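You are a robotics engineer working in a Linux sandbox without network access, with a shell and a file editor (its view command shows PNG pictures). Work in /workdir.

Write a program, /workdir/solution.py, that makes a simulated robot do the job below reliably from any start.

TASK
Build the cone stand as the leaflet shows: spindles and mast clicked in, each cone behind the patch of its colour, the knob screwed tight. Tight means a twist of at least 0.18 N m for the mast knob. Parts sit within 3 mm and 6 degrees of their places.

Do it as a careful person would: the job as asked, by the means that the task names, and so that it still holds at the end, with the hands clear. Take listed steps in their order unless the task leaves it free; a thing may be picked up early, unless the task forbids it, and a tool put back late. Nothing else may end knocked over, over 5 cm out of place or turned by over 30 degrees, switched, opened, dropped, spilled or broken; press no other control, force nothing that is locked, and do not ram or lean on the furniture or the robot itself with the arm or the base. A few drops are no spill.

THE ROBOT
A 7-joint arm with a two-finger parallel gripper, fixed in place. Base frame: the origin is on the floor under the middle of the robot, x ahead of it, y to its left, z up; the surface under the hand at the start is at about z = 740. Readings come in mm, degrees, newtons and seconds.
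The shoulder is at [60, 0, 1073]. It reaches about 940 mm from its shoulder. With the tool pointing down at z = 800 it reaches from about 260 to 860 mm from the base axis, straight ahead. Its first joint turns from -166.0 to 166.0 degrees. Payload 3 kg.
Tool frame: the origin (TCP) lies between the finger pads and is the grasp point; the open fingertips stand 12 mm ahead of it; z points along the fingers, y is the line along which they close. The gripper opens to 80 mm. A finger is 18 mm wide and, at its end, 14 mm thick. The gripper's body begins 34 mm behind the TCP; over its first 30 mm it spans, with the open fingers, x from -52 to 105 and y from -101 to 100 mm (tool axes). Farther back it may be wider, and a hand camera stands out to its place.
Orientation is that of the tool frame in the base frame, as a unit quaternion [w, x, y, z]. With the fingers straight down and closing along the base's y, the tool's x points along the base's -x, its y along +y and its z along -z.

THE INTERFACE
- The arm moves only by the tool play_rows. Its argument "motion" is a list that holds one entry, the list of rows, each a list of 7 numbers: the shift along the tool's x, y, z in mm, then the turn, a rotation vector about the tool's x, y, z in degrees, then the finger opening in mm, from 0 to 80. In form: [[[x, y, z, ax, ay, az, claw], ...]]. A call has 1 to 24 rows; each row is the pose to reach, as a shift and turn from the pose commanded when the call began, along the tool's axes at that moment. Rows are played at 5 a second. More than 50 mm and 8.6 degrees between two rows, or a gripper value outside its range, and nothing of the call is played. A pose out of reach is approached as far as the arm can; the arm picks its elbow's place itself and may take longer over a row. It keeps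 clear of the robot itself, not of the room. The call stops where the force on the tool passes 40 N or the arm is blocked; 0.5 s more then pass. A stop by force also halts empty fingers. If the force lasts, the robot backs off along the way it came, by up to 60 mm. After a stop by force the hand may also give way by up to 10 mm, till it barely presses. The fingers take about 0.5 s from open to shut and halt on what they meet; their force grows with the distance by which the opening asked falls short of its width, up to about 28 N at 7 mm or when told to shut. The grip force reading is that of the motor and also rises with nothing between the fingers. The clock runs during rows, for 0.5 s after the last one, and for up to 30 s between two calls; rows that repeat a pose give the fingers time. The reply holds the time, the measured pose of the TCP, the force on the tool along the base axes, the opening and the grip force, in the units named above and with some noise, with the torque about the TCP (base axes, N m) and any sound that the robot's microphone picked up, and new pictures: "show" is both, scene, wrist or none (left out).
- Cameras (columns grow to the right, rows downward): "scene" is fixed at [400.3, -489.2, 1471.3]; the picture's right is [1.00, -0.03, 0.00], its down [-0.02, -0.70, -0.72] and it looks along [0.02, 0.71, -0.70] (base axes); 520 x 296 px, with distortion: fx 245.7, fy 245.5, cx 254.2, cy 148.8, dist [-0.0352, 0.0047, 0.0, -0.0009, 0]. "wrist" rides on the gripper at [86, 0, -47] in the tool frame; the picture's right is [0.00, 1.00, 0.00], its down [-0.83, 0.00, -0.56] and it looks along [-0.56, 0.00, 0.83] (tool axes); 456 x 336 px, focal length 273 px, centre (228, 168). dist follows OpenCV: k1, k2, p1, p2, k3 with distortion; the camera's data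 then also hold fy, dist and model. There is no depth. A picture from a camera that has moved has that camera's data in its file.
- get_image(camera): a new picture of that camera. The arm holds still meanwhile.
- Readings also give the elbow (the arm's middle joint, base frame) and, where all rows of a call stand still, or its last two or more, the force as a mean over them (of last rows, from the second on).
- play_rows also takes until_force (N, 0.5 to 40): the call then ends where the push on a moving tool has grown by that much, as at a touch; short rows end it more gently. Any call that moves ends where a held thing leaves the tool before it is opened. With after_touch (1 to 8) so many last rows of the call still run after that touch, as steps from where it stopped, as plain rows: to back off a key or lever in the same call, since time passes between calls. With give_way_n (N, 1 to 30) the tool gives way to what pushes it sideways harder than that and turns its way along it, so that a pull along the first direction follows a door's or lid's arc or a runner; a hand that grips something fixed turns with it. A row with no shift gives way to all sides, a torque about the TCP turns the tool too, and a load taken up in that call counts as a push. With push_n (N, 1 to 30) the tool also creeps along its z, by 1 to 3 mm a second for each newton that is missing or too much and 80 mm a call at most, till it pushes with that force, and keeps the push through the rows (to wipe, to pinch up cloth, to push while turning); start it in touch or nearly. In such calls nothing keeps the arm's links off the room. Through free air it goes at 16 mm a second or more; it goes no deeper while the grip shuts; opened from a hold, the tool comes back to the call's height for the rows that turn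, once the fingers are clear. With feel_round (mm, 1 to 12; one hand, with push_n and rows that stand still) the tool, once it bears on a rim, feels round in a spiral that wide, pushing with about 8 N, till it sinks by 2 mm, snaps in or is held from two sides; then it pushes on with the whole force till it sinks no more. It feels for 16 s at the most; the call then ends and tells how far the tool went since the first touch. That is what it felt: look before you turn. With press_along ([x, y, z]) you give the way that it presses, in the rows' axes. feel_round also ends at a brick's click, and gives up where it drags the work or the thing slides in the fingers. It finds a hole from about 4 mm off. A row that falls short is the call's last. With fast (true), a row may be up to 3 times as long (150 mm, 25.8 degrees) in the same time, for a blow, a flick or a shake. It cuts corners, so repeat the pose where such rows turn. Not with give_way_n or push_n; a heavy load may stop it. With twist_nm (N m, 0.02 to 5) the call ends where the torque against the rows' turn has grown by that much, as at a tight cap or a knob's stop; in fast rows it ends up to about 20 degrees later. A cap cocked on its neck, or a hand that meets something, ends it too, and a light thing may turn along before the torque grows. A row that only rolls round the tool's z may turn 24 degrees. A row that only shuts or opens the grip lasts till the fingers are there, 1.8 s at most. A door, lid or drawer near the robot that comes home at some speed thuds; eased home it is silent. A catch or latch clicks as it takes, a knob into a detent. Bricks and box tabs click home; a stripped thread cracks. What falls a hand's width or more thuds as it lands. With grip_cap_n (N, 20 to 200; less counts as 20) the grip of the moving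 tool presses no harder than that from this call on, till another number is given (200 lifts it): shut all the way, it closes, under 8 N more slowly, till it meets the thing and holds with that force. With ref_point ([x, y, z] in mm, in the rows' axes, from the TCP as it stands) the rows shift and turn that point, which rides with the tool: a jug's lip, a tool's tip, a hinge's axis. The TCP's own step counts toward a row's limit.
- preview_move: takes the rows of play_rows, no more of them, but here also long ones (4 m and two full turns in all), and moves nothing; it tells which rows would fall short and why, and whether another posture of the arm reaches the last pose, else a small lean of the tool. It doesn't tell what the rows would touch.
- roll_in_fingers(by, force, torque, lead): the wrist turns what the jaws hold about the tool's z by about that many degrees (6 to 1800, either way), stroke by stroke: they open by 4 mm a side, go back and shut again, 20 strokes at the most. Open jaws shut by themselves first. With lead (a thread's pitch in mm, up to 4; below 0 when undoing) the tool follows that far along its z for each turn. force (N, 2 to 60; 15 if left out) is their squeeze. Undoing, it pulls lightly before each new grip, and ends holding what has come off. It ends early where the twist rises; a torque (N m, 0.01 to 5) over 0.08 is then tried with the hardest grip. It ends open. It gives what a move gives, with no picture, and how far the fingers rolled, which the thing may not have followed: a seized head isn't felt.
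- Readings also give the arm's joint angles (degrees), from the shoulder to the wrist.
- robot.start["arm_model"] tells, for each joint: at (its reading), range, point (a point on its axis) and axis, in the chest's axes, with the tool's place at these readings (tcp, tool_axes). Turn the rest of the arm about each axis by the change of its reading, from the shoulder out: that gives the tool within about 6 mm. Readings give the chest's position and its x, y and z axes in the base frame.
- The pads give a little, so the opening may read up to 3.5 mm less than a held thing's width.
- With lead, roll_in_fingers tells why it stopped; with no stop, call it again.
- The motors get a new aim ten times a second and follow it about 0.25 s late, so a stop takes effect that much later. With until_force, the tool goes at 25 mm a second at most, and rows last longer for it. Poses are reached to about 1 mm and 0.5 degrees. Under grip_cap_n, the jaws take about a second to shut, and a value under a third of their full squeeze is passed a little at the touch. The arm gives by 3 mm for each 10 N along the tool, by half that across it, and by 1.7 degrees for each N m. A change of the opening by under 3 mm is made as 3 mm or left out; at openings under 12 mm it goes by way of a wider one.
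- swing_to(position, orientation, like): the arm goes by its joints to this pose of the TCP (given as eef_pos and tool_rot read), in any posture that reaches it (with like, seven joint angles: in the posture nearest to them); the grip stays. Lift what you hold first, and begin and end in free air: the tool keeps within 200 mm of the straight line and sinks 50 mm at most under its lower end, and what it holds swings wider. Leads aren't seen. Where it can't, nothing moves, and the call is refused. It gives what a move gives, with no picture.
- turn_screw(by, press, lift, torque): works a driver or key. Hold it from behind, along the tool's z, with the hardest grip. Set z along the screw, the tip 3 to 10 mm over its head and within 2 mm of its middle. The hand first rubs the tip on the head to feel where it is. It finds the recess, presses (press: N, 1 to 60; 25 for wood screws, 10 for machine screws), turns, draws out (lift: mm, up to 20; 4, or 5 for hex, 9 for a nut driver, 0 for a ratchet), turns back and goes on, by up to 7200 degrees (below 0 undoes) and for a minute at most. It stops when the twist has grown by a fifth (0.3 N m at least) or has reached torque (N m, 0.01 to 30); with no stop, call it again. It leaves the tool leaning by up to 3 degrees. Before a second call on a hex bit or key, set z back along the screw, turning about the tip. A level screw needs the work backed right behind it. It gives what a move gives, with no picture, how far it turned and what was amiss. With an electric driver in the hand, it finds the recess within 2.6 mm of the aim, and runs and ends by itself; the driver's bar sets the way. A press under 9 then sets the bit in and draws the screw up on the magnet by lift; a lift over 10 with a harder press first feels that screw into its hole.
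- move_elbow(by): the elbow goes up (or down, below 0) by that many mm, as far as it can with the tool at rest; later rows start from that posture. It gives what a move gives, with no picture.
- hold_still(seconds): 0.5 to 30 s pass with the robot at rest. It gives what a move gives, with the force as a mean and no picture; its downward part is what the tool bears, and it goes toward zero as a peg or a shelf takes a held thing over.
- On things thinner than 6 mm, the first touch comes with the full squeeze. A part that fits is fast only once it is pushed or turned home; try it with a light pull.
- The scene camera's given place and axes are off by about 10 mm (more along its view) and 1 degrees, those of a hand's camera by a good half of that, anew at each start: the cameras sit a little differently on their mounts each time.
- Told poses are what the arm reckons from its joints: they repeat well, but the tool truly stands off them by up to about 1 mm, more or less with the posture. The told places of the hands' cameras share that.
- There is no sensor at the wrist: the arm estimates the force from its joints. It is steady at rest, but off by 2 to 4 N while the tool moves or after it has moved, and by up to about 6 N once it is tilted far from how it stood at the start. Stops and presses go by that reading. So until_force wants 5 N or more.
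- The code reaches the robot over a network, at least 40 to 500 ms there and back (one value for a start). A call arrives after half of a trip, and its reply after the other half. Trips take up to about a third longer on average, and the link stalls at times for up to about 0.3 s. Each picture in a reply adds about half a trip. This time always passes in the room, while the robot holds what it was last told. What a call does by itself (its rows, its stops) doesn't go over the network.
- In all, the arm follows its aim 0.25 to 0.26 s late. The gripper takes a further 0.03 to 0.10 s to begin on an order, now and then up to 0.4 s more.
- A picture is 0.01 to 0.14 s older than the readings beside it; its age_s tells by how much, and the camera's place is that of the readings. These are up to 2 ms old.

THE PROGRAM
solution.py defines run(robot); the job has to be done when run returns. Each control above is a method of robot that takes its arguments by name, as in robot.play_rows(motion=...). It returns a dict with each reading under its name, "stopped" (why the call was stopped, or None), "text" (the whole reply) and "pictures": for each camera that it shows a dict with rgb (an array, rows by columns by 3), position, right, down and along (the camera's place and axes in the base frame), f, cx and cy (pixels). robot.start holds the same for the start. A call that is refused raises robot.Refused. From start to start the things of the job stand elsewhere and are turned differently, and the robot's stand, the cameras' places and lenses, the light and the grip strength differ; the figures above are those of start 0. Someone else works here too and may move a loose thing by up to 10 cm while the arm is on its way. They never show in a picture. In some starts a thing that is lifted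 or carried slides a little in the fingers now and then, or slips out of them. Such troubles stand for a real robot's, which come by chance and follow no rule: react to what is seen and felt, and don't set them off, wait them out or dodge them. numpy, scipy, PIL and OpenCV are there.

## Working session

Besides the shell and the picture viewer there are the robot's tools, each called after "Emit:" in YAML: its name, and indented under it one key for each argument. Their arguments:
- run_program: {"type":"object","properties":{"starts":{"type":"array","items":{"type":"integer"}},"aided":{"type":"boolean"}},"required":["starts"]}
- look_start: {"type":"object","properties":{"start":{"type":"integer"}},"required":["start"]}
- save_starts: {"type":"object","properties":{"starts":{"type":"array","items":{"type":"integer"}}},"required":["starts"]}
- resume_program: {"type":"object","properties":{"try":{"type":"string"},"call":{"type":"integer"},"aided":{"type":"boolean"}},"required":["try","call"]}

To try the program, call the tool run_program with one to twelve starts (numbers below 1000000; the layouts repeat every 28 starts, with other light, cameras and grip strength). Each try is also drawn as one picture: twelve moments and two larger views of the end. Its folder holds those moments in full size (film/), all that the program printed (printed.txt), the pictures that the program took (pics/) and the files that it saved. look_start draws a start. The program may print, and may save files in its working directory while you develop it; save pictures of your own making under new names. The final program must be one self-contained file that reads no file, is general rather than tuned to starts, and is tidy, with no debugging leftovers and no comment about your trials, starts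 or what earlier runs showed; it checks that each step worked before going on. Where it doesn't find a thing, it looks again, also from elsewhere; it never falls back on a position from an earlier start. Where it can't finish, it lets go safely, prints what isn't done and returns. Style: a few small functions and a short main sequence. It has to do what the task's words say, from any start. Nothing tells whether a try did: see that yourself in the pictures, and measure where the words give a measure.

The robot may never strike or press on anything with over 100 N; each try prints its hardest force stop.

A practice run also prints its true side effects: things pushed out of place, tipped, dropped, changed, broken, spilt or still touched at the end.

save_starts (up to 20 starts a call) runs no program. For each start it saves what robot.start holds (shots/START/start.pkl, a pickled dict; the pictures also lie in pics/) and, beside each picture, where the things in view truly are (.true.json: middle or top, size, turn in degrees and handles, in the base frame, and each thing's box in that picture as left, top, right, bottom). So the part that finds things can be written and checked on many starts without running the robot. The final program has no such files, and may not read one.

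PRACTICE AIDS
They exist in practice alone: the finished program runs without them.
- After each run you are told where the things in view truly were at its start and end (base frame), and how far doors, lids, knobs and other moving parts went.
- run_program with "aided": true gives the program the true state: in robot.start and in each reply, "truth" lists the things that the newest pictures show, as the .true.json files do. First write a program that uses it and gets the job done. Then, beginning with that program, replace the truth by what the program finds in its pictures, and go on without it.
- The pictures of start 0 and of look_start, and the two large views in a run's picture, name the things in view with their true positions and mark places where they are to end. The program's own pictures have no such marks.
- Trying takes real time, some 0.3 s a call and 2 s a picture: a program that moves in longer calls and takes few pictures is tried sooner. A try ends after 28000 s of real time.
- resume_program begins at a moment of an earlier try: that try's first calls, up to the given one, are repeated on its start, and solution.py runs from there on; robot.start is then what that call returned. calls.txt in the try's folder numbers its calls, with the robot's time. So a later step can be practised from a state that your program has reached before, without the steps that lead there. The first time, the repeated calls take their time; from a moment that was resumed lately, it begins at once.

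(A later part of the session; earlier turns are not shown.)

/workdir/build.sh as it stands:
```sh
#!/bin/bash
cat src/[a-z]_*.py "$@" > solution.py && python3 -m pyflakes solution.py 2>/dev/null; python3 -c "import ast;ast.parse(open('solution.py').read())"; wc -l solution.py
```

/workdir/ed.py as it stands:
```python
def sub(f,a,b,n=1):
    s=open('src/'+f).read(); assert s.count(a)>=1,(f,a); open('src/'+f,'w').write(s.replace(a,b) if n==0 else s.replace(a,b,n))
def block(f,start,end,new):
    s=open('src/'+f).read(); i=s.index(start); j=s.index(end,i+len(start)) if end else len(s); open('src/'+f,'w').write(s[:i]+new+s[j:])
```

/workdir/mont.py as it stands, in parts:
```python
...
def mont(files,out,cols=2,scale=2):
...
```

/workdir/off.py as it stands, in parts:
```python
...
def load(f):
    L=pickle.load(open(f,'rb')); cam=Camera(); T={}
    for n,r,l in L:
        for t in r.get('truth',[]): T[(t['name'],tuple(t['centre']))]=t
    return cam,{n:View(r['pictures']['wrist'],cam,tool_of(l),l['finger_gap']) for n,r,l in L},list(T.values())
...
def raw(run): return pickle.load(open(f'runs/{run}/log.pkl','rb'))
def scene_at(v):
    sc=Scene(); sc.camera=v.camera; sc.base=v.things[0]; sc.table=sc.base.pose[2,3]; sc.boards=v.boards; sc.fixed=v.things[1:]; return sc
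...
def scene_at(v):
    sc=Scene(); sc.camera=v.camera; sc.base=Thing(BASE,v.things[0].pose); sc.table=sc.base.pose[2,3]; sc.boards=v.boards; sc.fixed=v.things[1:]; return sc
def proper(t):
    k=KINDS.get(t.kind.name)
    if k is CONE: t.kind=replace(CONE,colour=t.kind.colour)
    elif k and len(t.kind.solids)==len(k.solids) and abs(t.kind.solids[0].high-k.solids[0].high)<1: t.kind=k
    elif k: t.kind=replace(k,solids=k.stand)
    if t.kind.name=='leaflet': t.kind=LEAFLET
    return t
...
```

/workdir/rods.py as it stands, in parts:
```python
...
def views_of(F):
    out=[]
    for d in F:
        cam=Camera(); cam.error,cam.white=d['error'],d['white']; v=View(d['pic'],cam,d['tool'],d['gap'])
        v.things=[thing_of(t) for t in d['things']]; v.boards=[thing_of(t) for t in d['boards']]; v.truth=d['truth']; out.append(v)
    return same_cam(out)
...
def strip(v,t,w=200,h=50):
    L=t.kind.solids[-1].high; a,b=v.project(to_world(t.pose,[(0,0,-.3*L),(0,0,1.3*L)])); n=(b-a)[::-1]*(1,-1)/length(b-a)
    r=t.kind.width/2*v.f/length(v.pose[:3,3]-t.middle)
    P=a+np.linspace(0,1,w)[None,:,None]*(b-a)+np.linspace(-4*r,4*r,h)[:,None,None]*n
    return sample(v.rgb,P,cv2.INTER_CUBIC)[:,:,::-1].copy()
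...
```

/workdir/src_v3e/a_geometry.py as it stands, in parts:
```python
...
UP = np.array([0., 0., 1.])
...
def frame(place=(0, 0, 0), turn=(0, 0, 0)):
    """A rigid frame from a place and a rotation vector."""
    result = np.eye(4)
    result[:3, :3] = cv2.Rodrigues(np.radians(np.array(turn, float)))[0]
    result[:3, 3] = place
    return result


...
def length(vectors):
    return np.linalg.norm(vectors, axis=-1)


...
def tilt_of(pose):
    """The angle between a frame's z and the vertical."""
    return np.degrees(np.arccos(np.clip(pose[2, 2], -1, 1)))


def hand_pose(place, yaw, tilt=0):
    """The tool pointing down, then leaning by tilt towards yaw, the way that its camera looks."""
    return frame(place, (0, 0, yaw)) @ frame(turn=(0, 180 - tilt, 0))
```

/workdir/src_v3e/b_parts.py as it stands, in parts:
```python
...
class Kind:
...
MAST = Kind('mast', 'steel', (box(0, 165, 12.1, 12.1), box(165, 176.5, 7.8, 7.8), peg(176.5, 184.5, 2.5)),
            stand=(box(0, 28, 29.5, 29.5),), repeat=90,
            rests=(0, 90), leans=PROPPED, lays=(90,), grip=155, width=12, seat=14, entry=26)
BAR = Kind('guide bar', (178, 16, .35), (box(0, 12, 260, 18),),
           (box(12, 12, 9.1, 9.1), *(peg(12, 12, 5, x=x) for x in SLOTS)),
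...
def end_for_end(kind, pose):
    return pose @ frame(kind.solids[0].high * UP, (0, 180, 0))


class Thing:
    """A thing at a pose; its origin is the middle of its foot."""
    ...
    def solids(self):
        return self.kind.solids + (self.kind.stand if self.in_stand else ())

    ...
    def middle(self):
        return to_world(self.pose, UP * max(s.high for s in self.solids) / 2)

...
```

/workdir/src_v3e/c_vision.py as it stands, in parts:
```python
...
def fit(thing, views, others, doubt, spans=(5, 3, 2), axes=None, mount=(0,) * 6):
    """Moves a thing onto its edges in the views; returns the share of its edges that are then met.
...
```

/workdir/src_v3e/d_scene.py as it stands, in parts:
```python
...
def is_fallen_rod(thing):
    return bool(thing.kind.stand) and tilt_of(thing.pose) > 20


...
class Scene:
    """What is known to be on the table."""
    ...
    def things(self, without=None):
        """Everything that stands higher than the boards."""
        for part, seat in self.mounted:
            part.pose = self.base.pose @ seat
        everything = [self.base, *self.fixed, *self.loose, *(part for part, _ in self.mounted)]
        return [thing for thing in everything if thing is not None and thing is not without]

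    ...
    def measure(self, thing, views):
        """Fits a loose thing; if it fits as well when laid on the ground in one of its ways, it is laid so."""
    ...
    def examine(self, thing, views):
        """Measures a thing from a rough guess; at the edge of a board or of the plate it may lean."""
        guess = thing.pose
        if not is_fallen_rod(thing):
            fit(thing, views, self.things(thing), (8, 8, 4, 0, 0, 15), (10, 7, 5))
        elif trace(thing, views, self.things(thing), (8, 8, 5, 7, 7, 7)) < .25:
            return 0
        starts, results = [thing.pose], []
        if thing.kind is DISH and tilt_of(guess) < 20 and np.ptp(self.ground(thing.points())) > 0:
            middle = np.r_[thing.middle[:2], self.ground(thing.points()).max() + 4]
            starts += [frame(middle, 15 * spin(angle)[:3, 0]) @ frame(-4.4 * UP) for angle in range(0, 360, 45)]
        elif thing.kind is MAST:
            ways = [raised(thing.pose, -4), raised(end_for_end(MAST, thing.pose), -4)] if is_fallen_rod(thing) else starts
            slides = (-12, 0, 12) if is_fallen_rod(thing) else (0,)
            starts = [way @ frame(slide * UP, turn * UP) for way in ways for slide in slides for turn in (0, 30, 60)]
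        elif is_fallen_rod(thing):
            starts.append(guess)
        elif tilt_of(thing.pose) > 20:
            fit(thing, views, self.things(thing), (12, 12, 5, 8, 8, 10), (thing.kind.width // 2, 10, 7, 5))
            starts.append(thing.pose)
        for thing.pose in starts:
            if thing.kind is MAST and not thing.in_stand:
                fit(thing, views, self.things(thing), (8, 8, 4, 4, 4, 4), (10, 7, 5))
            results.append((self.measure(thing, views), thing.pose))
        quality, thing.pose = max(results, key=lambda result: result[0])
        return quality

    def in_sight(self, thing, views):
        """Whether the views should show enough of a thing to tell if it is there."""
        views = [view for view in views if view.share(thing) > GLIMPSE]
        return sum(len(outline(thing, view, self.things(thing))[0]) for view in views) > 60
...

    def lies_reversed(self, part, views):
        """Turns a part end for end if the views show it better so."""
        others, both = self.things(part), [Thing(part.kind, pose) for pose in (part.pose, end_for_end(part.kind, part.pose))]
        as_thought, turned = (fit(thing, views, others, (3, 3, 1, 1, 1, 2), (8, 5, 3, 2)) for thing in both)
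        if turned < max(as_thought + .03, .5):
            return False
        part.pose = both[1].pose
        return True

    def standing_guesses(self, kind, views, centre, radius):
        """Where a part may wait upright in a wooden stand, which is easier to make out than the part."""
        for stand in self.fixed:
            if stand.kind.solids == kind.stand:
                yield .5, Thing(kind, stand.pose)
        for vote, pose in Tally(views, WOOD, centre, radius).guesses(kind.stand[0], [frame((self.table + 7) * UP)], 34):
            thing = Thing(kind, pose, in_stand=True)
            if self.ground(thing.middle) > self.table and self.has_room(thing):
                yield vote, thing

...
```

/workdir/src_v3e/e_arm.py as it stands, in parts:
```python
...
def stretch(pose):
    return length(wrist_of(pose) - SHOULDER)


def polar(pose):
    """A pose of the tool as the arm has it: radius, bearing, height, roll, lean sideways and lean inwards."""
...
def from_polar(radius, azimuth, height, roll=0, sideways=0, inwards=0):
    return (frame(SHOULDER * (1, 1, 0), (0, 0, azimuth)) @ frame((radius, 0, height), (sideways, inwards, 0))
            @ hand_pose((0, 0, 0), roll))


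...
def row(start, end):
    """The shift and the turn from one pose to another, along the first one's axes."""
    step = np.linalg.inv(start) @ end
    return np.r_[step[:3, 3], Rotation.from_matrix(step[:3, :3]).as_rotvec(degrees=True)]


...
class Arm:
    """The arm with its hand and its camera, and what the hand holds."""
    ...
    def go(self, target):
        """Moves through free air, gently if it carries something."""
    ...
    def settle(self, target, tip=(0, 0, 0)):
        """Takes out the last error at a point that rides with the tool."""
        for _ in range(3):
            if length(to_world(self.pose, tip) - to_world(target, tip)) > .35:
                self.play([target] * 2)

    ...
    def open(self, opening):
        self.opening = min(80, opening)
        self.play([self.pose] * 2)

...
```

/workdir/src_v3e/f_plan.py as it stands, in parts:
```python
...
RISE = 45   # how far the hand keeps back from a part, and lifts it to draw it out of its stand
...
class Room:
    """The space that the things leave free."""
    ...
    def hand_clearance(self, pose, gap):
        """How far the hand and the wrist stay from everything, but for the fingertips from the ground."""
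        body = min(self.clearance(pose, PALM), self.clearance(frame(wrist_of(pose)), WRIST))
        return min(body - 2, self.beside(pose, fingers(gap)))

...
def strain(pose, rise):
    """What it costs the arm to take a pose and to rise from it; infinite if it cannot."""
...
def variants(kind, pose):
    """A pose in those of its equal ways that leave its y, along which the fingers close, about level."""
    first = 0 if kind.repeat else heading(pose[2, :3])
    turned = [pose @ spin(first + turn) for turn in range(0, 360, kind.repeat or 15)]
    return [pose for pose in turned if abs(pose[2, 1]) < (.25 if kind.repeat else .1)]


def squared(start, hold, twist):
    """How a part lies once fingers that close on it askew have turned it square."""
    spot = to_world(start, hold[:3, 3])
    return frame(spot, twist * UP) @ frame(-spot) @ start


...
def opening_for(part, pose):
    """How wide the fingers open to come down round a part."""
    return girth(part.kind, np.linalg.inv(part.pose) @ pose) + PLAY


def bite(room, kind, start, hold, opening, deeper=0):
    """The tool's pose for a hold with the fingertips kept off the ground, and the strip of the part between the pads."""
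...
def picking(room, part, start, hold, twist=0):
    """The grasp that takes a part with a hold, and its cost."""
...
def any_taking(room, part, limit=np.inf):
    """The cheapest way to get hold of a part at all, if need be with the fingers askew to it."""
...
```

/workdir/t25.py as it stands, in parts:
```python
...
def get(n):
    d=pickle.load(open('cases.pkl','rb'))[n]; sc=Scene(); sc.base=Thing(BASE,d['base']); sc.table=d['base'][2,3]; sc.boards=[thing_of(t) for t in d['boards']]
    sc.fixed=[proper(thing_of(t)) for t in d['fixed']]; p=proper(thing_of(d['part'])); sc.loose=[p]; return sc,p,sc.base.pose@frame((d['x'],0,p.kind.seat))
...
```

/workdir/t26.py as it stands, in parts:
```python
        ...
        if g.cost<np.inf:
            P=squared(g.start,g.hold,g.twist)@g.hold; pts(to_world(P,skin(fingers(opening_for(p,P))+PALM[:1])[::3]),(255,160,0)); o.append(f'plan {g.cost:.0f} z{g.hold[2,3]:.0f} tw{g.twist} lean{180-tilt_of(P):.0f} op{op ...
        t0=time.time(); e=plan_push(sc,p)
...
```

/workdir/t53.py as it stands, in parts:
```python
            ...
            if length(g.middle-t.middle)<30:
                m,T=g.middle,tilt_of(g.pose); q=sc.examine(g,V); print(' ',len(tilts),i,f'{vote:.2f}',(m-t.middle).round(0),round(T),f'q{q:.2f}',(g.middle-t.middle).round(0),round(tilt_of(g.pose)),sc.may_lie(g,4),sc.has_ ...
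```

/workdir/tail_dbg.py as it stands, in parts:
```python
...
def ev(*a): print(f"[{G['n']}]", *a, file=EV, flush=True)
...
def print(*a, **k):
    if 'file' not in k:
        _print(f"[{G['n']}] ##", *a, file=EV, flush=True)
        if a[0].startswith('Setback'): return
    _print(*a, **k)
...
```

```bash
cd /workdir && cat rods.py | head -30; grep -E "close mast|mast lies|MAST.* T[0-9]{2,3}>" runs/0{18,19,20,21,22}_start*/ev.txt | sed 's/runs\///; s/\/ev.txt//; s/  */ /g' | cut -c1-120 | awk '{k=$1; sub(/:.*/,"",k); c[k]++; if (c[k]<=5) print}'
```

```text
from off import *
def views_of(F):
    out=[]
    for d in F:
        cam=Camera(); cam.error,cam.white=d['error'],d['white']; v=View(d['pic'],cam,d['tool'],d['gap'])
        v.things=[thing_of(t) for t in d['things']]; v.boards=[thing_of(t) for t in d['boards']]; v.truth=d['truth']; out.append(v)
    return same_cam(out)
def rod_cases():
    for c in pickle.load(open('rods.pkl','rb')):
        V=views_of(c['frames']); v=V[-1]; sc=scene_at(v); T=[proper(t) for t in v.things]; part=T[c['i']]
        sc.fixed=[t for t in T[1:] if t is not part]; sc.loose=[part]
        yield c,V,sc,part
def strip(v,t,w=200,h=50):
    L=t.kind.solids[-1].high; a,b=v.project(to_world(t.pose,[(0,0,-.3*L),(0,0,1.3*L)])); n=(b-a)[::-1]*(1,-1)/length(b-a)
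    r=t.kind.width/2*v.f/length(v.pose[:3,3]-t.middle)
    P=a+np.linspace(0,1,w)[None,:,None]*(b-a)+np.linspace(-4*r,4*r,h)[:,None,None]*n
    return sample(v.rgb,P,cv2.INTER_CUBIC)[:,:,::-1].copy()
if __name__=='__main__':
    ims={0:[],1:[]}
    for j,(c,V,sc,part) in enumerate(rod_cases()):
        im=np.vstack([strip(v,part,150,30) for v in V]); cv2.putText(im,f"{j} {c['q']}",(2,10),0,.4,(0,0,255),1)
        ims[int(c['truth'] is not None)].append(np.pad(im,((2,2),(2,2),(0,0))))
    mont(ims[1],'v/a.png',11,1); mont(ims[0],'v/b.png',11,1); print(len(ims[1]),len(ims[0]))
018_start10:[583] close mast #129 q0.48 [112.2 362.6 742.5] T90
018_start10:[675] close mast #161 q0.14 [248.7 9.9 742.5] T90
018_start11:[707] close mast #156 q0.83 [778.6 281.8 770.7] T80
018_start11:[707] MAST t=1618.3 at[778.6 281.8 770.7] T80>90 c23.7 lean5/5 r776/120>626/91 s703/547 d9 q3=16.4
018_start11:[735] MAST t=1698.1 at[457. 483. 764.5] T90>0 c12.3 lean10/80 r628/85>719/-56 s553/560 d0 q3=22.9
018_start11:[768] close mast #173 q0.85 [467.5 493. 754.5] T90
018_start11:[768] MAST t=1780.1 at[467.5 493. 754.5] T90>0 c12.6 lean5/85 r642/85>715/-57 s567/560 d0 q3=38.5
018_start13:[620] close mast #126 q0.84 [833.7 189.8 746.7] T90
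018_start3:[451] close mast #82 q0.80 [928.9 297.7 751.7] T94
018_start3:[451] MAST t=1048.9 at[928.9 297.7 751.7] T94>90 c27.6 lean16/20 r838/2>558/7 s709/430 d3 q3=-3.3
018_start3:[482] MAST t=1128.5 at[511.7 446.1 757.9] T90>0 c12.3 lean15/75 r697/6>700/-52 s670/528 d0 q3=-5.9
018_start4:[580] close mast #133 q0.54 [571.4 769.8 738.4] T91
018_start4:[589] close mast #137 q0.56 [665.8 698.7 738.1] T90
018_start4:[616] close mast #145 q0.60 [631.1 728.5 736.7] T91
018_start4:[674] close mast #165 q0.57 [680.2 694. 736.6] T89
018_start4:[698] close mast #173 q0.62 [632.3 728.4 736.6] T91
020_start0:[653] close mast #120 q0.80 [873.1 120.3 840.6] T4
020_start1:[684] close mast #125 q0.17 [313.3 -17.9 833.5] T0
020_start1:[731] close mast #141 q0.26 [-48.2 227.4 755.3] T90
020_start1:[924] close mast #201 q0.03 [394.6 5.5 841.5] T0
020_start1:[1061] close mast #245 q0.41 [255.2 289.9 737.7] T90
020_start1:[1096] MAST t=2637.3 at[-15.3 74.1 747.7] T90>0 c14.4 lean15/75 r88/92>598/126 s102/436 d0 tw0 q3=-44.0
020_start12:[1233] close mast #323 q0.85 [601.6 131.2 846.8] T0
020_start15:[1382] close mast #372 q0.85 [741.5 124. 761.3] T90
020_start15:[1382] MAST t=3479.7 at[741.5 124. 761.3] T90>90 c23.2 lean0/0 r743/131>511/105 s664/435 d6 tw0 q3=16.0
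020_start15:[1421] close mast #383 q0.79 [434.1 327.3 755.2] T90
020_start15:[1421] MAST t=3601.3 at[434.1 327.3 755.2] T90>0 c12.3 lean10/80 r495/88>596/-56 s422/444 d0 tw0 q3=38.6
020_start2:[1032] close mast #237 q0.08 [294.4 -9.6 833.1] T0
020_start2:[1078] close mast #253 q0.29 [798.3 281.4 847.1] T0
020_start2:[1260] close mast #313 q0.02 [394.2 -65.1 852.7] T1
020_start2:[1451] close mast #373 q0.18 [837.4 270.4 841.1] T0
020_start27:[1720] close mast #474 q0.81 [844.1 154.4 752.3] T87
020_start27:[1720] MAST t=4341.6 at[844.1 154.4 752.3] T87>90 c22.4 lean3/0 r762/115>602/6 s678/525 d0 tw0 q3=14.4
020_start27:[1755] MAST t=4432.7 at[492.6 296.5 753.9] T90>0 c14.7 lean35/55 r462/188>595/103 s330/574 d0 tw0 q3=-6.0
020_start27:[1758] ## Setback: the mast lies the other way round.
020_start27:[1774] MAST t=4479.9 at[506.9 308.7 754. ] T90>0 c19.8 lean25/65 r606/6>595/103 s619/588 d0 tw0 q3=-3.8
020_start6:[646] close mast #115 q0.84 [779.9 382. 751.3] T94
020_start6:[669] close mast #123 q0.82 [779.6 382.3 750.7] T94
020_start6:[694] close mast #131 q0.78 [796.5 373.8 752.7] T86
020_start6:[811] close mast #167 q0.05 [428.3 107.8 832.9] T0
020_start6:[857] close mast #183 q0.78 [797. 373.6 752.5] T86
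022_start31:[710] close mast #134 q0.86 [908.8 298.9 747.8] T90
022_start31:[735] close mast #142 q0.89 [908.8 298.7 747.9] T90
022_start31:[758] close mast #150 q0.88 [908.9 298.9 747.6] T90
022_start31:[782] close mast #158 q0.89 [908.6 298.6 747.7] T90
022_start39:[919] close mast #197 q0.89 [750.8 315.3 774.5] T73
022_start39:[942] close mast #205 q0.90 [750.8 315.4 774.1] T73
022_start39:[963] close mast #213 q0.88 [750.8 315.4 774. ] T73
022_start39:[985] close mast #221 q0.89 [751. 315.4 774.2] T73
022_start42:[822] close mast #190 q0.80 [811.4 229.1 832.7] T0
022_start47:[1010] close mast #252 q0.75 [887.1 57.1 841. ] T0
022_start49:[616] close mast #108 q0.88 [916. 159.7 840.6] T0
022_start51:[1286] close mast #326 q0.81 [890.5 173.6 840.6] T0
022_start52:[951] close mast #235 q0.89 [871.4 330.8 746.3] T90
022_start52:[974] close mast #243 q0.88 [869.4 328.5 746.3] T90
022_start52:[1001] close mast #251 q0.88 [869.5 328.6 746.4] T90
022_start52:[1025] close mast #259 q0.88 [869.6 328.6 746.1] T90
022_start54:[703] close mast #130 q0.79 [849.6 308.8 746.9] T90
022_start54:[703] MAST t=1727.4 at[849.6 308.8 746.9] T90>90 c20.7 lean5/5 r772/160>692/-11 s679/629 d0 tw0 q3=23.9
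022_start54:[744] MAST t=1828.9 at[492.8 436.9 755.2] T90>0 c11.7 lean20/70 r554/-13>673/128 s427/504 d0 tw0 q3=19.5
022_start54:[748] ## Setback: the mast lies the other way round.
022_start54:[760] MAST t=1867.2 at[508.8 447.6 754.6] T90>0 c13.1 lean15/75 r695/-11>672/-53 s670/504 d0 tw0 q3=21.6grep: runs/021_start*/ev.txt: No such file or directory
```

```bash
cd /workdir && export OMP_NUM_THREADS=1 && cat > t61.py <<'P'
from rods import *
import os
CS=[('018_start11',156),('018_start11',173),('018_start13',126),('018_start3',82),('020_start15',372),('020_start15',383),('020_start27',474),('020_start6',115),('020_start6',123),('020_start6',131),('020_start6',183),('022_start31',134),('022_start39',197),('022_start52',235),('022_start52',243),('022_start54',130)]
if not os.path.exists('masts.pkl'):
    D=[];last=None
    for r,k in CS:
        if r!=last: L=raw(r); last=r
        D.append(dict(run=r,k=k,frames=L[k-3:k+1]))
    pickle.dump(D,open('masts.pkl','wb'))
def cases():
    for c in pickle.load(open('masts.pkl','rb')):
        V=views_of(c['frames']); v=V[-1]; sc=scene_at(v); T=[proper(t) for t in v.things[1:]]
        part=[t for t in T if t.kind is MAST][0]; sc.fixed=[t for t in T if t is not part]; sc.loose=[part]
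        yield c,V,sc,part
if __name__=='__main__':
  ims=[]
  for j,(c,V,sc,p) in enumerate(cases()):
    t0=time.time(); q=sc.examine(p,V); out=[]
    TOP=replace(MAST,solids=MAST.solids[1:])
    for pose in (p.pose,end_for_end(MAST,p.pose)):
        t=Thing(MAST,pose); a=fit(t,V,sc.things(p),(3,3,1,1,1,2),(8,5,3,2)); s=Thing(TOP,t.pose)
        b=fit(s,V,sc.things(p)+[Thing(replace(MAST,solids=MAST.solids[:1]),t.pose)],(1,1,1,0,0,0),(3,2,2)); out.append(f'{a:.2f}/{b:.2f}')
    print(j,c['run'],c['k'],f'q{q:.2f}',p.middle.round(),out,f'{time.time()-t0:.0f}s',flush=True)
    im=np.vstack([strip(v,p,300,36) for v in V]); cv2.putText(im,f"{j}",(2,12),0,.5,(0,0,255),1); ims.append(np.pad(im,((3,3),(3,3),(0,0))))
  mont(ims,'v/a.png',4,1)
P
python3 t61.py
```

```text
0 018_start11 156 q0.86 [781. 280. 770.] ['0.86/0.66', '0.83/0.25'] 2s
1 018_start11 173 q0.87 [469. 492. 754.] ['0.87/0.76', '0.81/0.21'] 2s
2 018_start13 126 q0.90 [823. 204. 746.] ['0.90/0.75', '0.84/0.18'] 3s
3 018_start3 82 q0.83 [929. 298. 752.] ['0.82/0.63', '0.64/0.14'] 2s
4 020_start15 372 q0.85 [741. 124. 761.] ['0.85/0.77', '0.74/0.04'] 3s
5 020_start15 383 q0.83 [436. 326. 755.] ['0.83/0.77', '0.73/0.01'] 2s
6 020_start27 474 q0.81 [833. 168. 751.] ['0.83/0.75', '0.80/0.28'] 2s
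7 020_start6 115 q0.86 [780. 382. 751.] ['0.83/0.72', '0.81/0.08'] 3s
8 020_start6 123 q0.81 [797. 374. 752.] ['0.80/0.04', '0.86/0.74'] 3s
9 020_start6 131 q0.84 [780. 382. 751.] ['0.84/0.74', '0.77/0.00'] 3s
10 020_start6 183 q0.85 [780. 382. 751.] ['0.84/0.75', '0.79/0.04'] 3s
11 022_start31 134 q0.86 [909. 299. 748.] ['0.85/0.43', '0.65/0.18'] 2s
12 022_start39 197 q0.89 [751. 315. 775.] ['0.89/0.81', '0.83/0.02'] 2s
13 022_start52 235 q0.89 [871. 331. 746.] ['0.89/0.00', '0.66/0.12'] 2s
14 022_start52 243 q0.88 [869. 329. 746.] ['0.88/0.50', '0.68/0.14'] 2s
15 022_start54 130 q0.79 [850. 309. 747.] ['0.79/0.45', '0.68/0.22'] 2s
```

View /workdir/v/a.png

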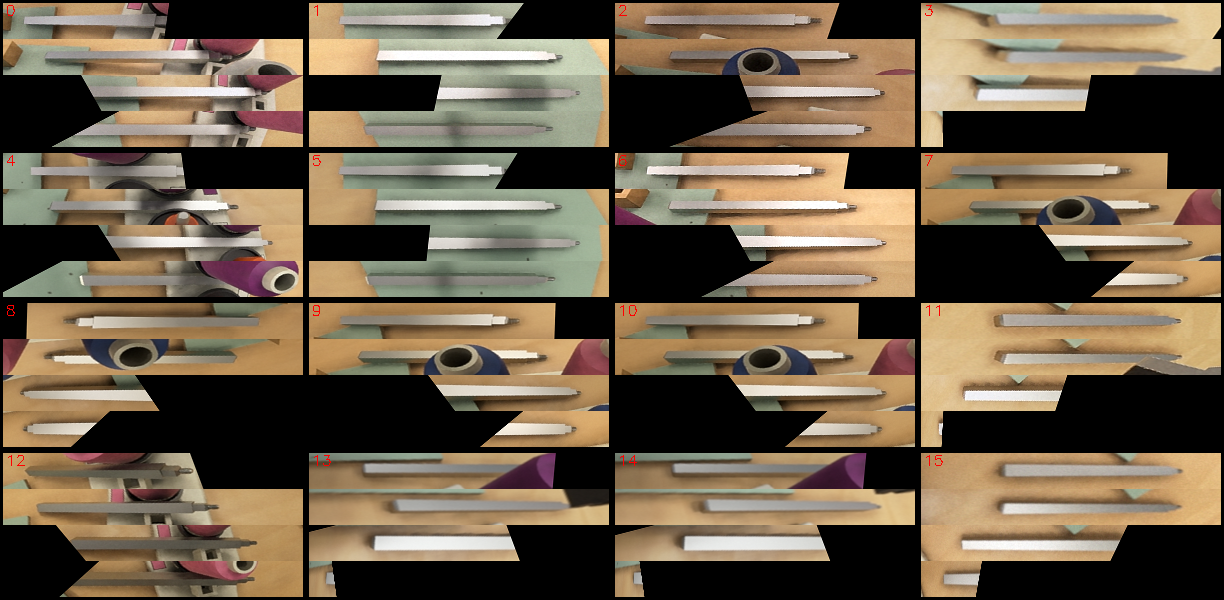

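```bash
cd /workdir && export OMP_NUM_THREADS=1 && python3 - <<'P'
from ed import *
block('d_scene.py','    def lies_reversed(','    def standing_guesses(','''    def lies_reversed(self, part, views):
        """Turns a part end for end if the views show it better so; a mast is told by its stud."""
        others, seen = self.things(part), []
        for pose in (part.pose, end_for_end(part.kind, part.pose)):
            thing = Thing(part.kind, pose)
            quality = fit(thing, views, others, (3, 3, 1, 1, 1, 2), (8, 5, 3, 2))
            if part.kind is MAST:
                quality += fit(Thing(STUD, thing.pose), views, others, (1, 1, 1, 0, 0, 0), (3, 2, 2))
            seen.append((quality, thing.pose))
        (as_thought, _), (turned, pose) = seen
        if turned < max(as_thought + .03, 1 if part.kind is MAST else .5):
            return False
        part.pose = pose
        return True

''')
sub('d_scene.py','''        quality, thing.pose = max(results, key=lambda result: result[0])
        return quality

    def in_sight''','''        quality, thing.pose = max(results, key=lambda result: result[0])
        if thing.kind is MAST and is_fallen_rod(thing) and quality > .5 and self.lies_reversed(thing, views):
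            return self.measure(thing, views)
        return quality

    def in_sight''')
sub('b_parts.py',"BAR = Kind(","STUD = replace(MAST, solids=MAST.solids[1:])\nBAR = Kind(")
P
cat > t62.py <<'P'
from t61 import *
import re
for j,(c,V,sc,p) in enumerate(cases()):
    if j in (8,13): q=sc.examine(p,V); print(j,q,p.middle,p.pose[:3,2])
for r in ('018_start11','018_start3','020_start15','020_start27','022_start54'):
    txt=open(f'runs/{r}/ev.txt').read(); L=raw(r)
    for m in re.finditer(r'\[(\d+)\] MAST.* T[0-9]{2,3}>',txt):
        n=int(m.group(1)); k=next(i for i,d in enumerate(L) if d['n']>n)
        V=views_of(L[k:k+1]); v=V[0]; sc=scene_at(v); T=[proper(t) for t in v.things[1:]]
        p=[t for t in T if t.kind is MAST][0]; sc.fixed=[t for t in T if t is not p]; out=[]
        for pose in (p.pose,end_for_end(MAST,p.pose)):
            t=Thing(MAST,pose); a=fit(t,V,sc.things(p),(3,3,1,1,1,2),(8,5,3,2))
            out.append(f'{a:.2f}+{fit(Thing(STUD,t.pose),V,sc.things(p),(1,1,1,0,0,0),(3,2,2)):.2f}')
        print(r,k,out,p.middle.round(),p.pose[:3,2].round(1))
P
python3 t62.py
```

```text
8 0.8560885608856088 [780.07 382.08 750.72] [-0.9   0.44 -0.06]
13 0.8913043478260869 [871.41 330.81 746.3 ] [ 0.69  0.73 -0.  ]
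018_start11 157 ['0.89+0.00', '0.89+0.00'] [779. 282. 771.] [-0.8  0.6  0.2]
018_start11 164 ['0.30+0.33', '0.42+0.00'] [457. 483. 764.] [-0.8  0.6  0. ]
018_start11 174 ['0.89+0.49', '0.89+0.00'] [468. 493. 755.] [-0.8  0.6 -0. ]
018_start3 83 ['0.92+0.16', '0.74+0.26'] [929. 298. 752.] [ 0.9  0.4 -0.1]
018_start3 90 ['0.75+0.45', '0.75+0.00'] [512. 446. 758.] [0.6 0.8 0. ]
020_start15 373 ['0.85+0.00', '0.60+0.13'] [742. 124. 761.] [-0.7  0.7  0. ]
020_start15 384 ['0.84+0.43', '0.86+0.00'] [434. 327. 755.] [-0.7  0.7  0. ]
020_start27 475 ['0.90+0.00', '0.91+0.53'] [844. 154. 752.] [ 0.7 -0.8  0.1]
020_start27 482 ['0.74+0.14', '0.92+0.00'] [493. 296. 754.] [-0.8 -0.7  0. ]
020_start27 487 ['0.87+0.59', '0.85+0.00'] [507. 309. 754.] [ 0.8  0.7 -0. ]
022_start54 131 ['0.89+0.00', '0.75+0.11'] [850. 309. 747.] [1.  0.1 0. ]
022_start54 138 ['0.81+0.60', '0.87+0.22'] [493. 437. 755.] [-0.8 -0.5  0. ]
022_start54 143 ['0.74+0.28', '0.84+0.00'] [509. 448. 755.] [ 0.8  0.5 -0. ]
022_start54 148 ['0.78+0.27', '0.82+0.00'] [492. 437. 755.] [-0.8 -0.5  0. ]
022_start54 153 ['0.42+0.22', '0.50+0.33'] [509. 448. 755.] [ 0.8  0.5 -0. ]
022_start54 158 ['0.79+0.52', '0.87+0.21'] [492. 437. 754.] [-0.8 -0.5  0. ]
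022_start54 163 ['0.73+0.38', '0.80+0.00'] [509. 448. 754.] [ 0.8  0.5 -0. ]
```

```bash
cd /workdir && export OMP_NUM_THREADS=1 && python3 - <<'P'
from ed import *
sub('d_scene.py',"1 if part.kind is MAST else .5","1.25 if part.kind is MAST else .5")
P
sed -i 's/g=opening_for(p,pose,twist) if .*$/g=girth(kind,np.linalg.inv(p.pose)@pose)+PLAY/' t50.py && rm -f cases.pkl && python3 t50.py m31 m52 m39 c51 s38; python3 t26.py m31 m52 m39 c51 s38 m6
```

```text
== m31 [908.85 299.27 747.57] T90 r900 [(5, 'board'), (52, 'mast'), (88, 'base'), (112, 'dish')]
   z12 tw20 lean10 palm/wrist/fing/strip/reach/strain/gap [14.7  7.1 30.  15.2  2.5 30.  48.2] roll 5
   z48 tw40 lean30 palm/wrist/fing/strip/reach/strain/gap [-8.7 -5.8 30.  -2.   5.2 30.  26.5] roll 26
   z84 tw20 lean30 palm/wrist/fing/strip/reach/strain/gap [-5.2  2.4 30.   4.8 -4.3 -9.  42.7] roll 186
   z119 tw0 lean40 palm/wrist/fing/strip/reach/strain/gap [ -8.7   2.3  30.    4.  -11.5  -9.   55.9] roll 167
   z155 tw20 lean50 palm/wrist/fing/strip/reach/strain/gap [ -3.6  13.7  30.    4.2 -20.5  -9.   40.2] roll 187
== m52 [868.42 327.25 746.26] T90 r872 [(10, 'board'), (13, 'base'), (46, 'dish'), (48, 'cone')]
   z12 tw40 lean20 palm/wrist/fing/strip/reach/strain/gap [ 4.1 28.  30.  -2.   5.  30.  30.4] roll 67
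   z48 tw20 lean30 palm/wrist/fing/strip/reach/strain/gap [-8.8 28.  16.1 -2.   6.8 30.  42.8] roll 46
   z84 tw20 lean40 palm/wrist/fing/strip/reach/strain/gap [-6.2 28.   8.4 -2.   0.9 -9.  42.7] roll 224
   z119 tw-20 lean20 palm/wrist/fing/strip/reach/strain/gap [-14.2  -9.8  20.3   6.8 -13.1  -9.   44.8] roll 4
   z155 tw0 lean30 palm/wrist/fing/strip/reach/strain/gap [-15.6 -12.9  30.    5.  -19.1  -9.   55.9] roll 203
== m39 [751.16 315.44 774.36] T73 r760 [(0, 'dish'), (1, 'base'), (1, 'cone'), (11, 'board')]
== c51 [856.47 143.61 798.35] T0 r809 [(0, 'board'), (5, 'mast'), (13, 'cone'), (92, 'guide bar')]
   z12 tw40 lean50 palm/wrist/fing/strip/reach/strain/gap [-8.4 28.  -8.4  9.5 -3.8 -9.  16.6] roll -99
   z29 tw40 lean60 palm/wrist/fing/strip/reach/strain/gap [-2.  28.  -7.2 17.8 -5.  -9.  17.2] roll -99
   z46 tw-40 lean40 palm/wrist/fing/strip/reach/strain/gap [-4.9 28.  -2.7 18.5 -8.8 -9.  20.4] roll -89
   z63 tw-40 lean50 palm/wrist/fing/strip/reach/strain/gap [ 1.  28.  -6.  18.   2.8 30.  23.3] roll 76
   z80 tw20 lean20 palm/wrist/fing/strip/reach/strain/gap [-0.9 28.   1.5 16.2 11.8 30.  27.4] roll 46
== s38 [490.97 547.98 744.78] T90 r697 [(0, 'leaflet'), (13, 'board'), (35, 'spindle'), (50, 'spindle')]
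   z12 tw40 lean40 palm/wrist/fing/strip/reach/strain/gap [-4.9 22.3 -6.   2.8 57.  30.  29.9] roll 161
   z26 tw40 lean30 palm/wrist/fing/strip/reach/strain/gap [-7.1 28.  -1.9  3.5 55.5 30.  34.7] roll 161
   z40 tw40 lean30 palm/wrist/fing/strip/reach/strain/gap [-7.8 28.   2.1  3.5 57.6 30.  34.6] roll 160
   z54 tw40 lean10 palm/wrist/fing/strip/reach/strain/gap [-7.4 28.   9.  11.8 45.3 30.  40.5] roll -21
   z68 tw40 lean10 palm/wrist/fing/strip/reach/strain/gap [-4.7 28.  13.3 11.8 47.4 30.  41.2] roll -23
m31 ['NO PUSH']
m52 ['NO PUSH']
m39 ['NO PUSH']
c51 ['NO PUSH']
s38 ['NO PUSH']
m6 ['NO PUSH']
```

View /workdir/v/a.png

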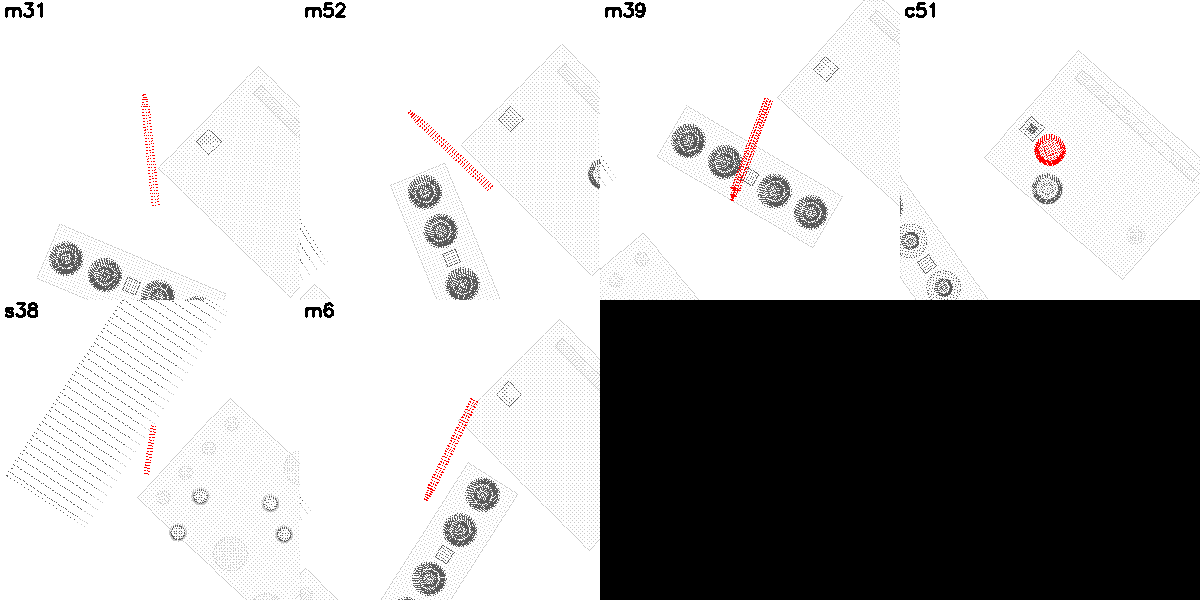

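```bash
cd /workdir && export OMP_NUM_THREADS=1 && cat > t63.py <<'P'
from t25 import *
for n in sys.argv[1:]:
    sc,p,seat=get(n); room=Room(sc,p); kind=p.kind
    print(n,p.pose.round(2),len(variants(kind,p.pose)))
    g=any_taking(room,p); print(g.cost,g.twist)
    for twist in (0,20,-20,40,-40):
      for st in variants(kind,p.pose):
        for tilt in range(-180,180,10):
          for z in (8,12,30):
            hold=hand_pose((0,0,z),0,tilt); sq=squared(st,hold,twist); pose=sq@hold
            if tilt_of(pose)>115 and strain(pose,RISE)<np.inf:
                op=opening_for(p,pose); pp,strip=bite(room,kind,sq,hold,op)
                print(twist,z,round(180-tilt_of(pose)),polar(pp).round(),round(stretch(pp)),'op',round(op),'strip',strip,[round(room.hand_clearance(pp@frame(-b*UP),op),1) for b in (0,22,45)],round(picking(room,p,st,hold,twist).cost,1))
P
python3 t63.py m31 | head -60
```

```text
m31 [[ -0.    -0.1    0.99 817.09]
 [  0.     0.99   0.1  289.81]
 [ -1.     0.    -0.   747.57]
 [  0.     0.     0.     1.  ]] 2
inf 0
0 8 10 [818.  21. 757. -15.  -2. -10.] 708 op 24 strip 17.25 [np.float64(7.6), np.float64(13.5), np.float64(14.3)] 8.4
0 8 20 [818.  21. 758. -15.  -5. -19.] 683 op 24 strip 9.25 [np.float64(-14.7), np.float64(-2.7), np.float64(-7.2)] inf
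0 12 20 [822.  21. 758. -15.  -5. -19.] 687 op 24 strip 9.25 [np.float64(-14.8), np.float64(1.0), np.float64(-3.8)] inf
0 30 20 [840.  20. 761. -15.  -5. -19.] 704 op 24 strip 1.0 [np.float64(-12.2), np.float64(8.4), np.float64(11.6)] inf
0 8 30 [818.  21. 759. -15.  -8. -29.] 665 op 24 strip 7.0 [np.float64(-41.8), np.float64(-22.8), np.float64(-19.3)] inf
0 12 30 [822.  21. 759. -15.  -8. -29.] 669 op 24 strip 7.0 [np.float64(-41.9), np.float64(-22.8), np.float64(-16.5)] inf
0 30 30 [840.  20. 760. -15.  -7. -29.] 685 op 24 strip 4.0 [np.float64(-30.8), np.float64(-21.7), np.float64(-3.5)] inf
0 8 40 [818.  21. 759. -15. -10. -39.] 655 op 24 strip 6.0 [np.float64(-62.9), np.float64(-55.0), np.float64(-37.3)] inf
0 12 40 [822.  21. 759. -15. -10. -39.] 658 op 24 strip 6.0 [np.float64(-62.3), np.float64(-55.0), np.float64(-37.4)] inf
0 30 40 [840.  20. 759. -15. -10. -39.] 675 op 24 strip 4.75 [np.float64(-56.7), np.float64(-54.6), np.float64(-37.0)] inf
0 8 40 [818.  21. 759. 165. -10. -39.] 655 op 24 strip 6.0 [np.float64(-62.9), np.float64(-55.0), np.float64(-37.3)] inf
0 12 40 [822.  21. 759. 165. -10. -39.] 658 op 24 strip 6.0 [np.float64(-62.3), np.float64(-55.0), np.float64(-37.4)] inf
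0 30 40 [840.  20. 759. 165. -10. -39.] 675 op 24 strip 4.75 [np.float64(-56.7), np.float64(-54.6), np.float64(-37.0)] inf
0 8 30 [818.  21. 759. 165.  -8. -29.] 665 op 24 strip 7.0 [np.float64(-41.8), np.float64(-22.8), np.float64(-2.8)] inf
0 12 30 [822.  21. 759. 165.  -8. -29.] 669 op 24 strip 7.0 [np.float64(-41.9), np.float64(-22.8), np.float64(-2.9)] inf
0 30 30 [840.  20. 760. 165.  -7. -29.] 685 op 24 strip 4.0 [np.float64(-30.8), np.float64(-21.7), np.float64(-1.8)] inf
0 8 20 [818.  21. 758. 165.  -5. -19.] 683 op 24 strip 9.25 [np.float64(-14.7), np.float64(5.9), np.float64(20.0)] inf
0 12 20 [822.  21. 758. 165.  -5. -19.] 687 op 24 strip 9.25 [np.float64(-14.8), np.float64(5.9), np.float64(20.3)] inf
0 30 20 [840.  20. 761. 165.  -5. -19.] 704 op 24 strip 1.0 [np.float64(-12.2), np.float64(8.4), np.float64(25.8)] inf
0 8 10 [818.  21. 757. 165.  -2. -10.] 708 op 24 strip 17.25 [np.float64(7.6), np.float64(25.9), np.float64(25.9)] 9.0
20 8 10 [818.  21. 757.   5.   1. -10.] 707 op 34 strip 17.25 [np.float64(7.1), np.float64(11.9), np.float64(11.9)] 10.3
20 8 20 [818.  21. 758.   5.   2. -20.] 682 op 34 strip 9.25 [np.float64(-15.9), np.float64(4.7), np.float64(6.3)] inf
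20 12 20 [822.  21. 758.   5.   2. -20.] 686 op 35 strip 9.25 [np.float64(-15.9), np.float64(4.7), np.float64(8.3)] inf
20 30 20 [840.  20. 766.   5.   2. -20.] 701 op 34 strip 0.0 [np.float64(-7.3), np.float64(12.8), np.float64(17.4)] inf
20 8 30 [818.  21. 759.   5.   3. -30.] 664 op 34 strip 7.0 [np.float64(-44.4), np.float64(-25.3), np.float64(-5.4)] inf
20 12 30 [822.  21. 759.   5.   3. -30.] 667 op 35 strip 7.0 [np.float64(-44.4), np.float64(-25.3), np.float64(-5.4)] inf
20 30 30 [840.  20. 767.   5.   3. -30.] 682 op 37 strip 0.0 [np.float64(-28.4), np.float64(-17.3), np.float64(2.6)] inf
20 8 40 [818.  21. 759.   5.   4. -40.] 654 op 34 strip 6.0 [np.float64(-60.8), np.float64(-58.5), np.float64(-42.7)] inf
20 12 40 [822.  21. 759.   5.   4. -40.] 657 op 35 strip 6.0 [np.float64(-60.9), np.float64(-60.3), np.float64(-42.7)] inf
20 30 40 [840.  20. 767.   5.   4. -40.] 671 op 37 strip 0.0 [np.float64(-57.6), np.float64(-52.2), np.float64(-34.6)] inf
20 8 40 [818.  21. 759. 185.   4. -40.] 654 op 34 strip 6.0 [np.float64(-60.8), np.float64(-58.5), np.float64(-42.7)] inf
20 12 40 [822.  21. 759. 185.   4. -40.] 657 op 35 strip 6.0 [np.float64(-60.9), np.float64(-60.3), np.float64(-42.7)] inf
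20 30 40 [840.  20. 767. 185.   4. -40.] 671 op 37 strip 0.0 [np.float64(-57.6), np.float64(-52.2), np.float64(-34.6)] inf
20 8 30 [818.  21. 759. 185.   3. -30.] 664 op 34 strip 7.0 [np.float64(-44.4), np.float64(-25.3), np.float64(-5.4)] inf
20 12 30 [822.  21. 759. 185.   3. -30.] 667 op 35 strip 7.0 [np.float64(-44.4), np.float64(-25.3), np.float64(-5.4)] inf
20 30 30 [840.  20. 767. 185.   3. -30.] 682 op 37 strip 0.0 [np.float64(-28.4), np.float64(-17.3), np.float64(2.6)] inf
20 8 20 [818.  21. 758. 185.   2. -20.] 682 op 34 strip 9.25 [np.float64(-15.9), np.float64(4.7), np.float64(6.3)] inf
20 12 20 [822.  21. 758. 185.   2. -20.] 686 op 35 strip 9.25 [np.float64(-15.9), np.float64(4.7), np.float64(8.3)] inf
20 30 20 [840.  20. 766. 185.   2. -20.] 701 op 34 strip 0.0 [np.float64(-7.3), np.float64(12.8), np.float64(17.4)] inf
20 8 10 [818.  21. 757. 185.   1. -10.] 707 op 34 strip 17.25 [np.float64(7.1), np.float64(11.9), np.float64(11.9)] 11.3
-20 8 20 [818.  21. 758. -35. -11. -17.] 691 op 34 strip 9.25 [np.float64(-8.7), np.float64(-5.7), np.float64(-6.8)] inf
-20 12 20 [822.  21. 758. -35. -11. -17.] 695 op 35 strip 9.25 [np.float64(-8.7), np.float64(-5.4), np.float64(-6.4)] inf
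-20 8 30 [818.  21. 759. -35. -17. -25.] 675 op 34 strip 7.0 [np.float64(-30.6), np.float64(-11.5), np.float64(-13.6)] inf
-20 12 30 [822.  21. 759. -35. -17. -25.] 679 op 35 strip 7.0 [np.float64(-30.6), np.float64(-11.6), np.float64(-11.1)] inf
-20 30 30 [840.  20. 759. -35. -17. -25.] 696 op 37 strip 6.75 [np.float64(-30.8), np.float64(-11.8), np.float64(-10.7)] inf
-20 8 40 [818.  21. 759. -35. -23. -33.] 665 op 34 strip 6.0 [np.float64(-43.1), np.float64(-31.7), np.float64(-22.5)] inf
-20 12 40 [822.  21. 759. -35. -23. -33.] 668 op 35 strip 6.0 [np.float64(-43.2), np.float64(-35.3), np.float64(-21.9)] inf
-20 30 40 [840.  20. 759. -35. -23. -33.] 685 op 37 strip 6.0 [np.float64(-51.1), np.float64(-36.9), np.float64(-19.3)] inf
-20 8 50 [818.  21. 758. -35. -29. -41.] 659 op 34 strip 6.25 [np.float64(-58.8), np.float64(-44.8), np.float64(-32.1)] inf
-20 12 50 [822.  21. 758. -35. -28. -41.] 662 op 35 strip 6.25 [np.float64(-55.7), np.float64(-44.8), np.float64(-30.7)] inf
-20 30 50 [840.  20. 759. -35. -28. -41.] 678 op 41 strip 4.0 [np.float64(-53.2), np.float64(-45.6), np.float64(-33.5)] inf
-20 8 50 [818.  21. 758. 145. -29. -41.] 659 op 34 strip 6.25 [np.float64(-48.8), np.float64(-39.3), np.float64(-32.1)] inf
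-20 12 50 [822.  21. 758. 145. -28. -41.] 662 op 35 strip 6.25 [np.float64(-48.9), np.float64(-40.1), np.float64(-30.7)] inf
-20 30 50 [840.  20. 759. 145. -28. -41.] 678 op 41 strip 4.0 [np.float64(-53.2), np.float64(-45.6), np.float64(-33.5)] inf
-20 8 40 [818.  21. 759. 145. -23. -33.] 665 op 34 strip 6.0 [np.float64(-43.1), np.float64(-31.7), np.float64(-22.5)] inf
```

```bash
cd /workdir && cat > tail_reach.py <<'P'


def run(robot):
    scene = Scene(); arm = Arm(robot, scene.camera); np.set_printoptions(precision=1, suppress=True)
    for azimuth, height, roll, side, inw in ((14, 1000, 32, 26, -43), (20, 960, -15, -2, -10), (30, 960, 165, -5, -25)):
        poses = [from_polar(r, azimuth, height, roll, side, inw) for r in np.arange(700, 1000, .5)]
        out = []
        for s in (700, 710, 713, 715, 717, 719, 721):
            pose = min(poses, key=lambda p: abs(stretch(p) - s)); t = arm.reply['t']
            try: arm.go(pose)
            except Trouble: pass
            arm.settle(pose)
            out.append(f"{s}:{length(row(arm.pose, pose)[:3]):.1f}/{length(row(arm.pose, pose)[3:]):.1f} q4={arm.reply['joint angles'][3]:.0f} {arm.reply['t'] - t:.0f}s")
        print(' | '.join(out))
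        arm.go(from_polar(650, azimuth, 1050, roll))
P
./build.sh tail_reach.py
```

```text
1708 solution.py
```

Emit:
run_program:
  starts: [7]
  aided: true

```text
start 7: the program ran to its end; ended at 104 s after 77 calls; force stops 0; side effects: none; picture: runs/023_start7/film.png
truly, at the start (base frame, mm): cone stand base middle [775.0, 323.0, 760.0], turned 34.0 degrees; cone dish middle [305.0, 540.0, 752.0], turned 124.0 degrees; cone holder middle [495.0, 348.0, 757.0], turned 161.0 degrees; overlock cone middle [845.0, 196.0, 798.0], turned -12.0 degrees; cone dish middle [407.0, 414.0, 752.0], turned -45.0 degrees; cone holder middle [475.0, 586.0, 765.0], turned -45.0 degrees; overlock cone middle [788.0, 124.0, 798.0], turned -45.0 degrees; cone dish middle [397.0, 581.0, 752.0], turned -140.0 degrees; cone holder middle [426.0, 641.0, 765.0], turned -88.0 degrees; overlock cone middle [923.0, 131.0, 798.0], turned -45.0 degrees; cone dish middle [511.0, 449.0, 752.0], turned 128.0 degrees; cone holder middle [561.0, 525.0, 765.0], turned -35.0 degrees; overlock cone middle [852.0, 60.0, 798.0], turned -45.0 degrees; thread guide bar middle [937.0, 39.0, 754.0], turned 45.0 degrees; spindle middle [481.0, 671.0, 788.0], turned -45.0 degrees; spindle middle [521.0, 632.0, 788.0], turned -45.0 degrees
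truly, at the end (base frame, mm): cone stand base middle [775.0, 323.0, 760.0], turned 34.0 degrees; cone dish middle [305.0, 540.0, 752.0], turned 124.0 degrees; cone holder middle [495.0, 348.0, 757.0], turned 161.0 degrees; overlock cone middle [845.0, 196.0, 798.0], turned -12.0 degrees; cone dish middle [407.0, 414.0, 752.0], turned -45.0 degrees; cone holder middle [475.0, 586.0, 765.0], turned -45.0 degrees; overlock cone middle [788.0, 124.0, 798.0], turned -45.0 degrees; cone dish middle [397.0, 581.0, 752.0], turned -140.0 degrees; cone holder middle [426.0, 641.0, 765.0], turned -88.0 degrees; overlock cone middle [923.0, 131.0, 798.0], turned -45.0 degrees; cone dish middle [511.0, 449.0, 752.0], turned 128.0 degrees; cone holder middle [561.0, 525.0, 765.0], turned -35.0 degrees; overlock cone middle [852.0, 60.0, 798.0], turned -45.0 degrees; thread guide bar middle [937.0, 39.0, 754.0], turned 45.0 degrees; spindle middle [481.0, 671.0, 788.0], turned -45.0 degrees; spindle middle [521.0, 632.0, 788.0], turned -45.0 degrees
700:0.2/0.1 q4=52 5s | 710:0.8/0.7 q4=45 5s | 713:0.3/0.3 q4=41 5s | 715:0.3/0.4 q4=39 1s | 717:0.9/0.2 q4=36 5s | 719:0.5/0.2 q4=29 5s | 721:1.7/0.2 q4=28 4s
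700:0.1/0.3 q4=54 3s | 710:0.3/0.5 q4=45 5s | 713:1.2/0.3 q4=42 5s | 715:0.7/0.3 q4=39 5s | 717:0.6/0.3 q4=33 5s | 719:1.1/0.2 q4=28 5s | 721:1.6/0.5 q4=24 4s
700:1.1/0.3 q4=52 11s | 710:0.3/0.3 q4=44 4s | 713:0.2/0.3 q4=41 3s | 715:0.8/0.4 q4=38 5s | 717:0.3/0.2 q4=34 2s | 719:1.2/0.3 q4=30 5s | 721:1.9/0.3 q4=29 5s
```

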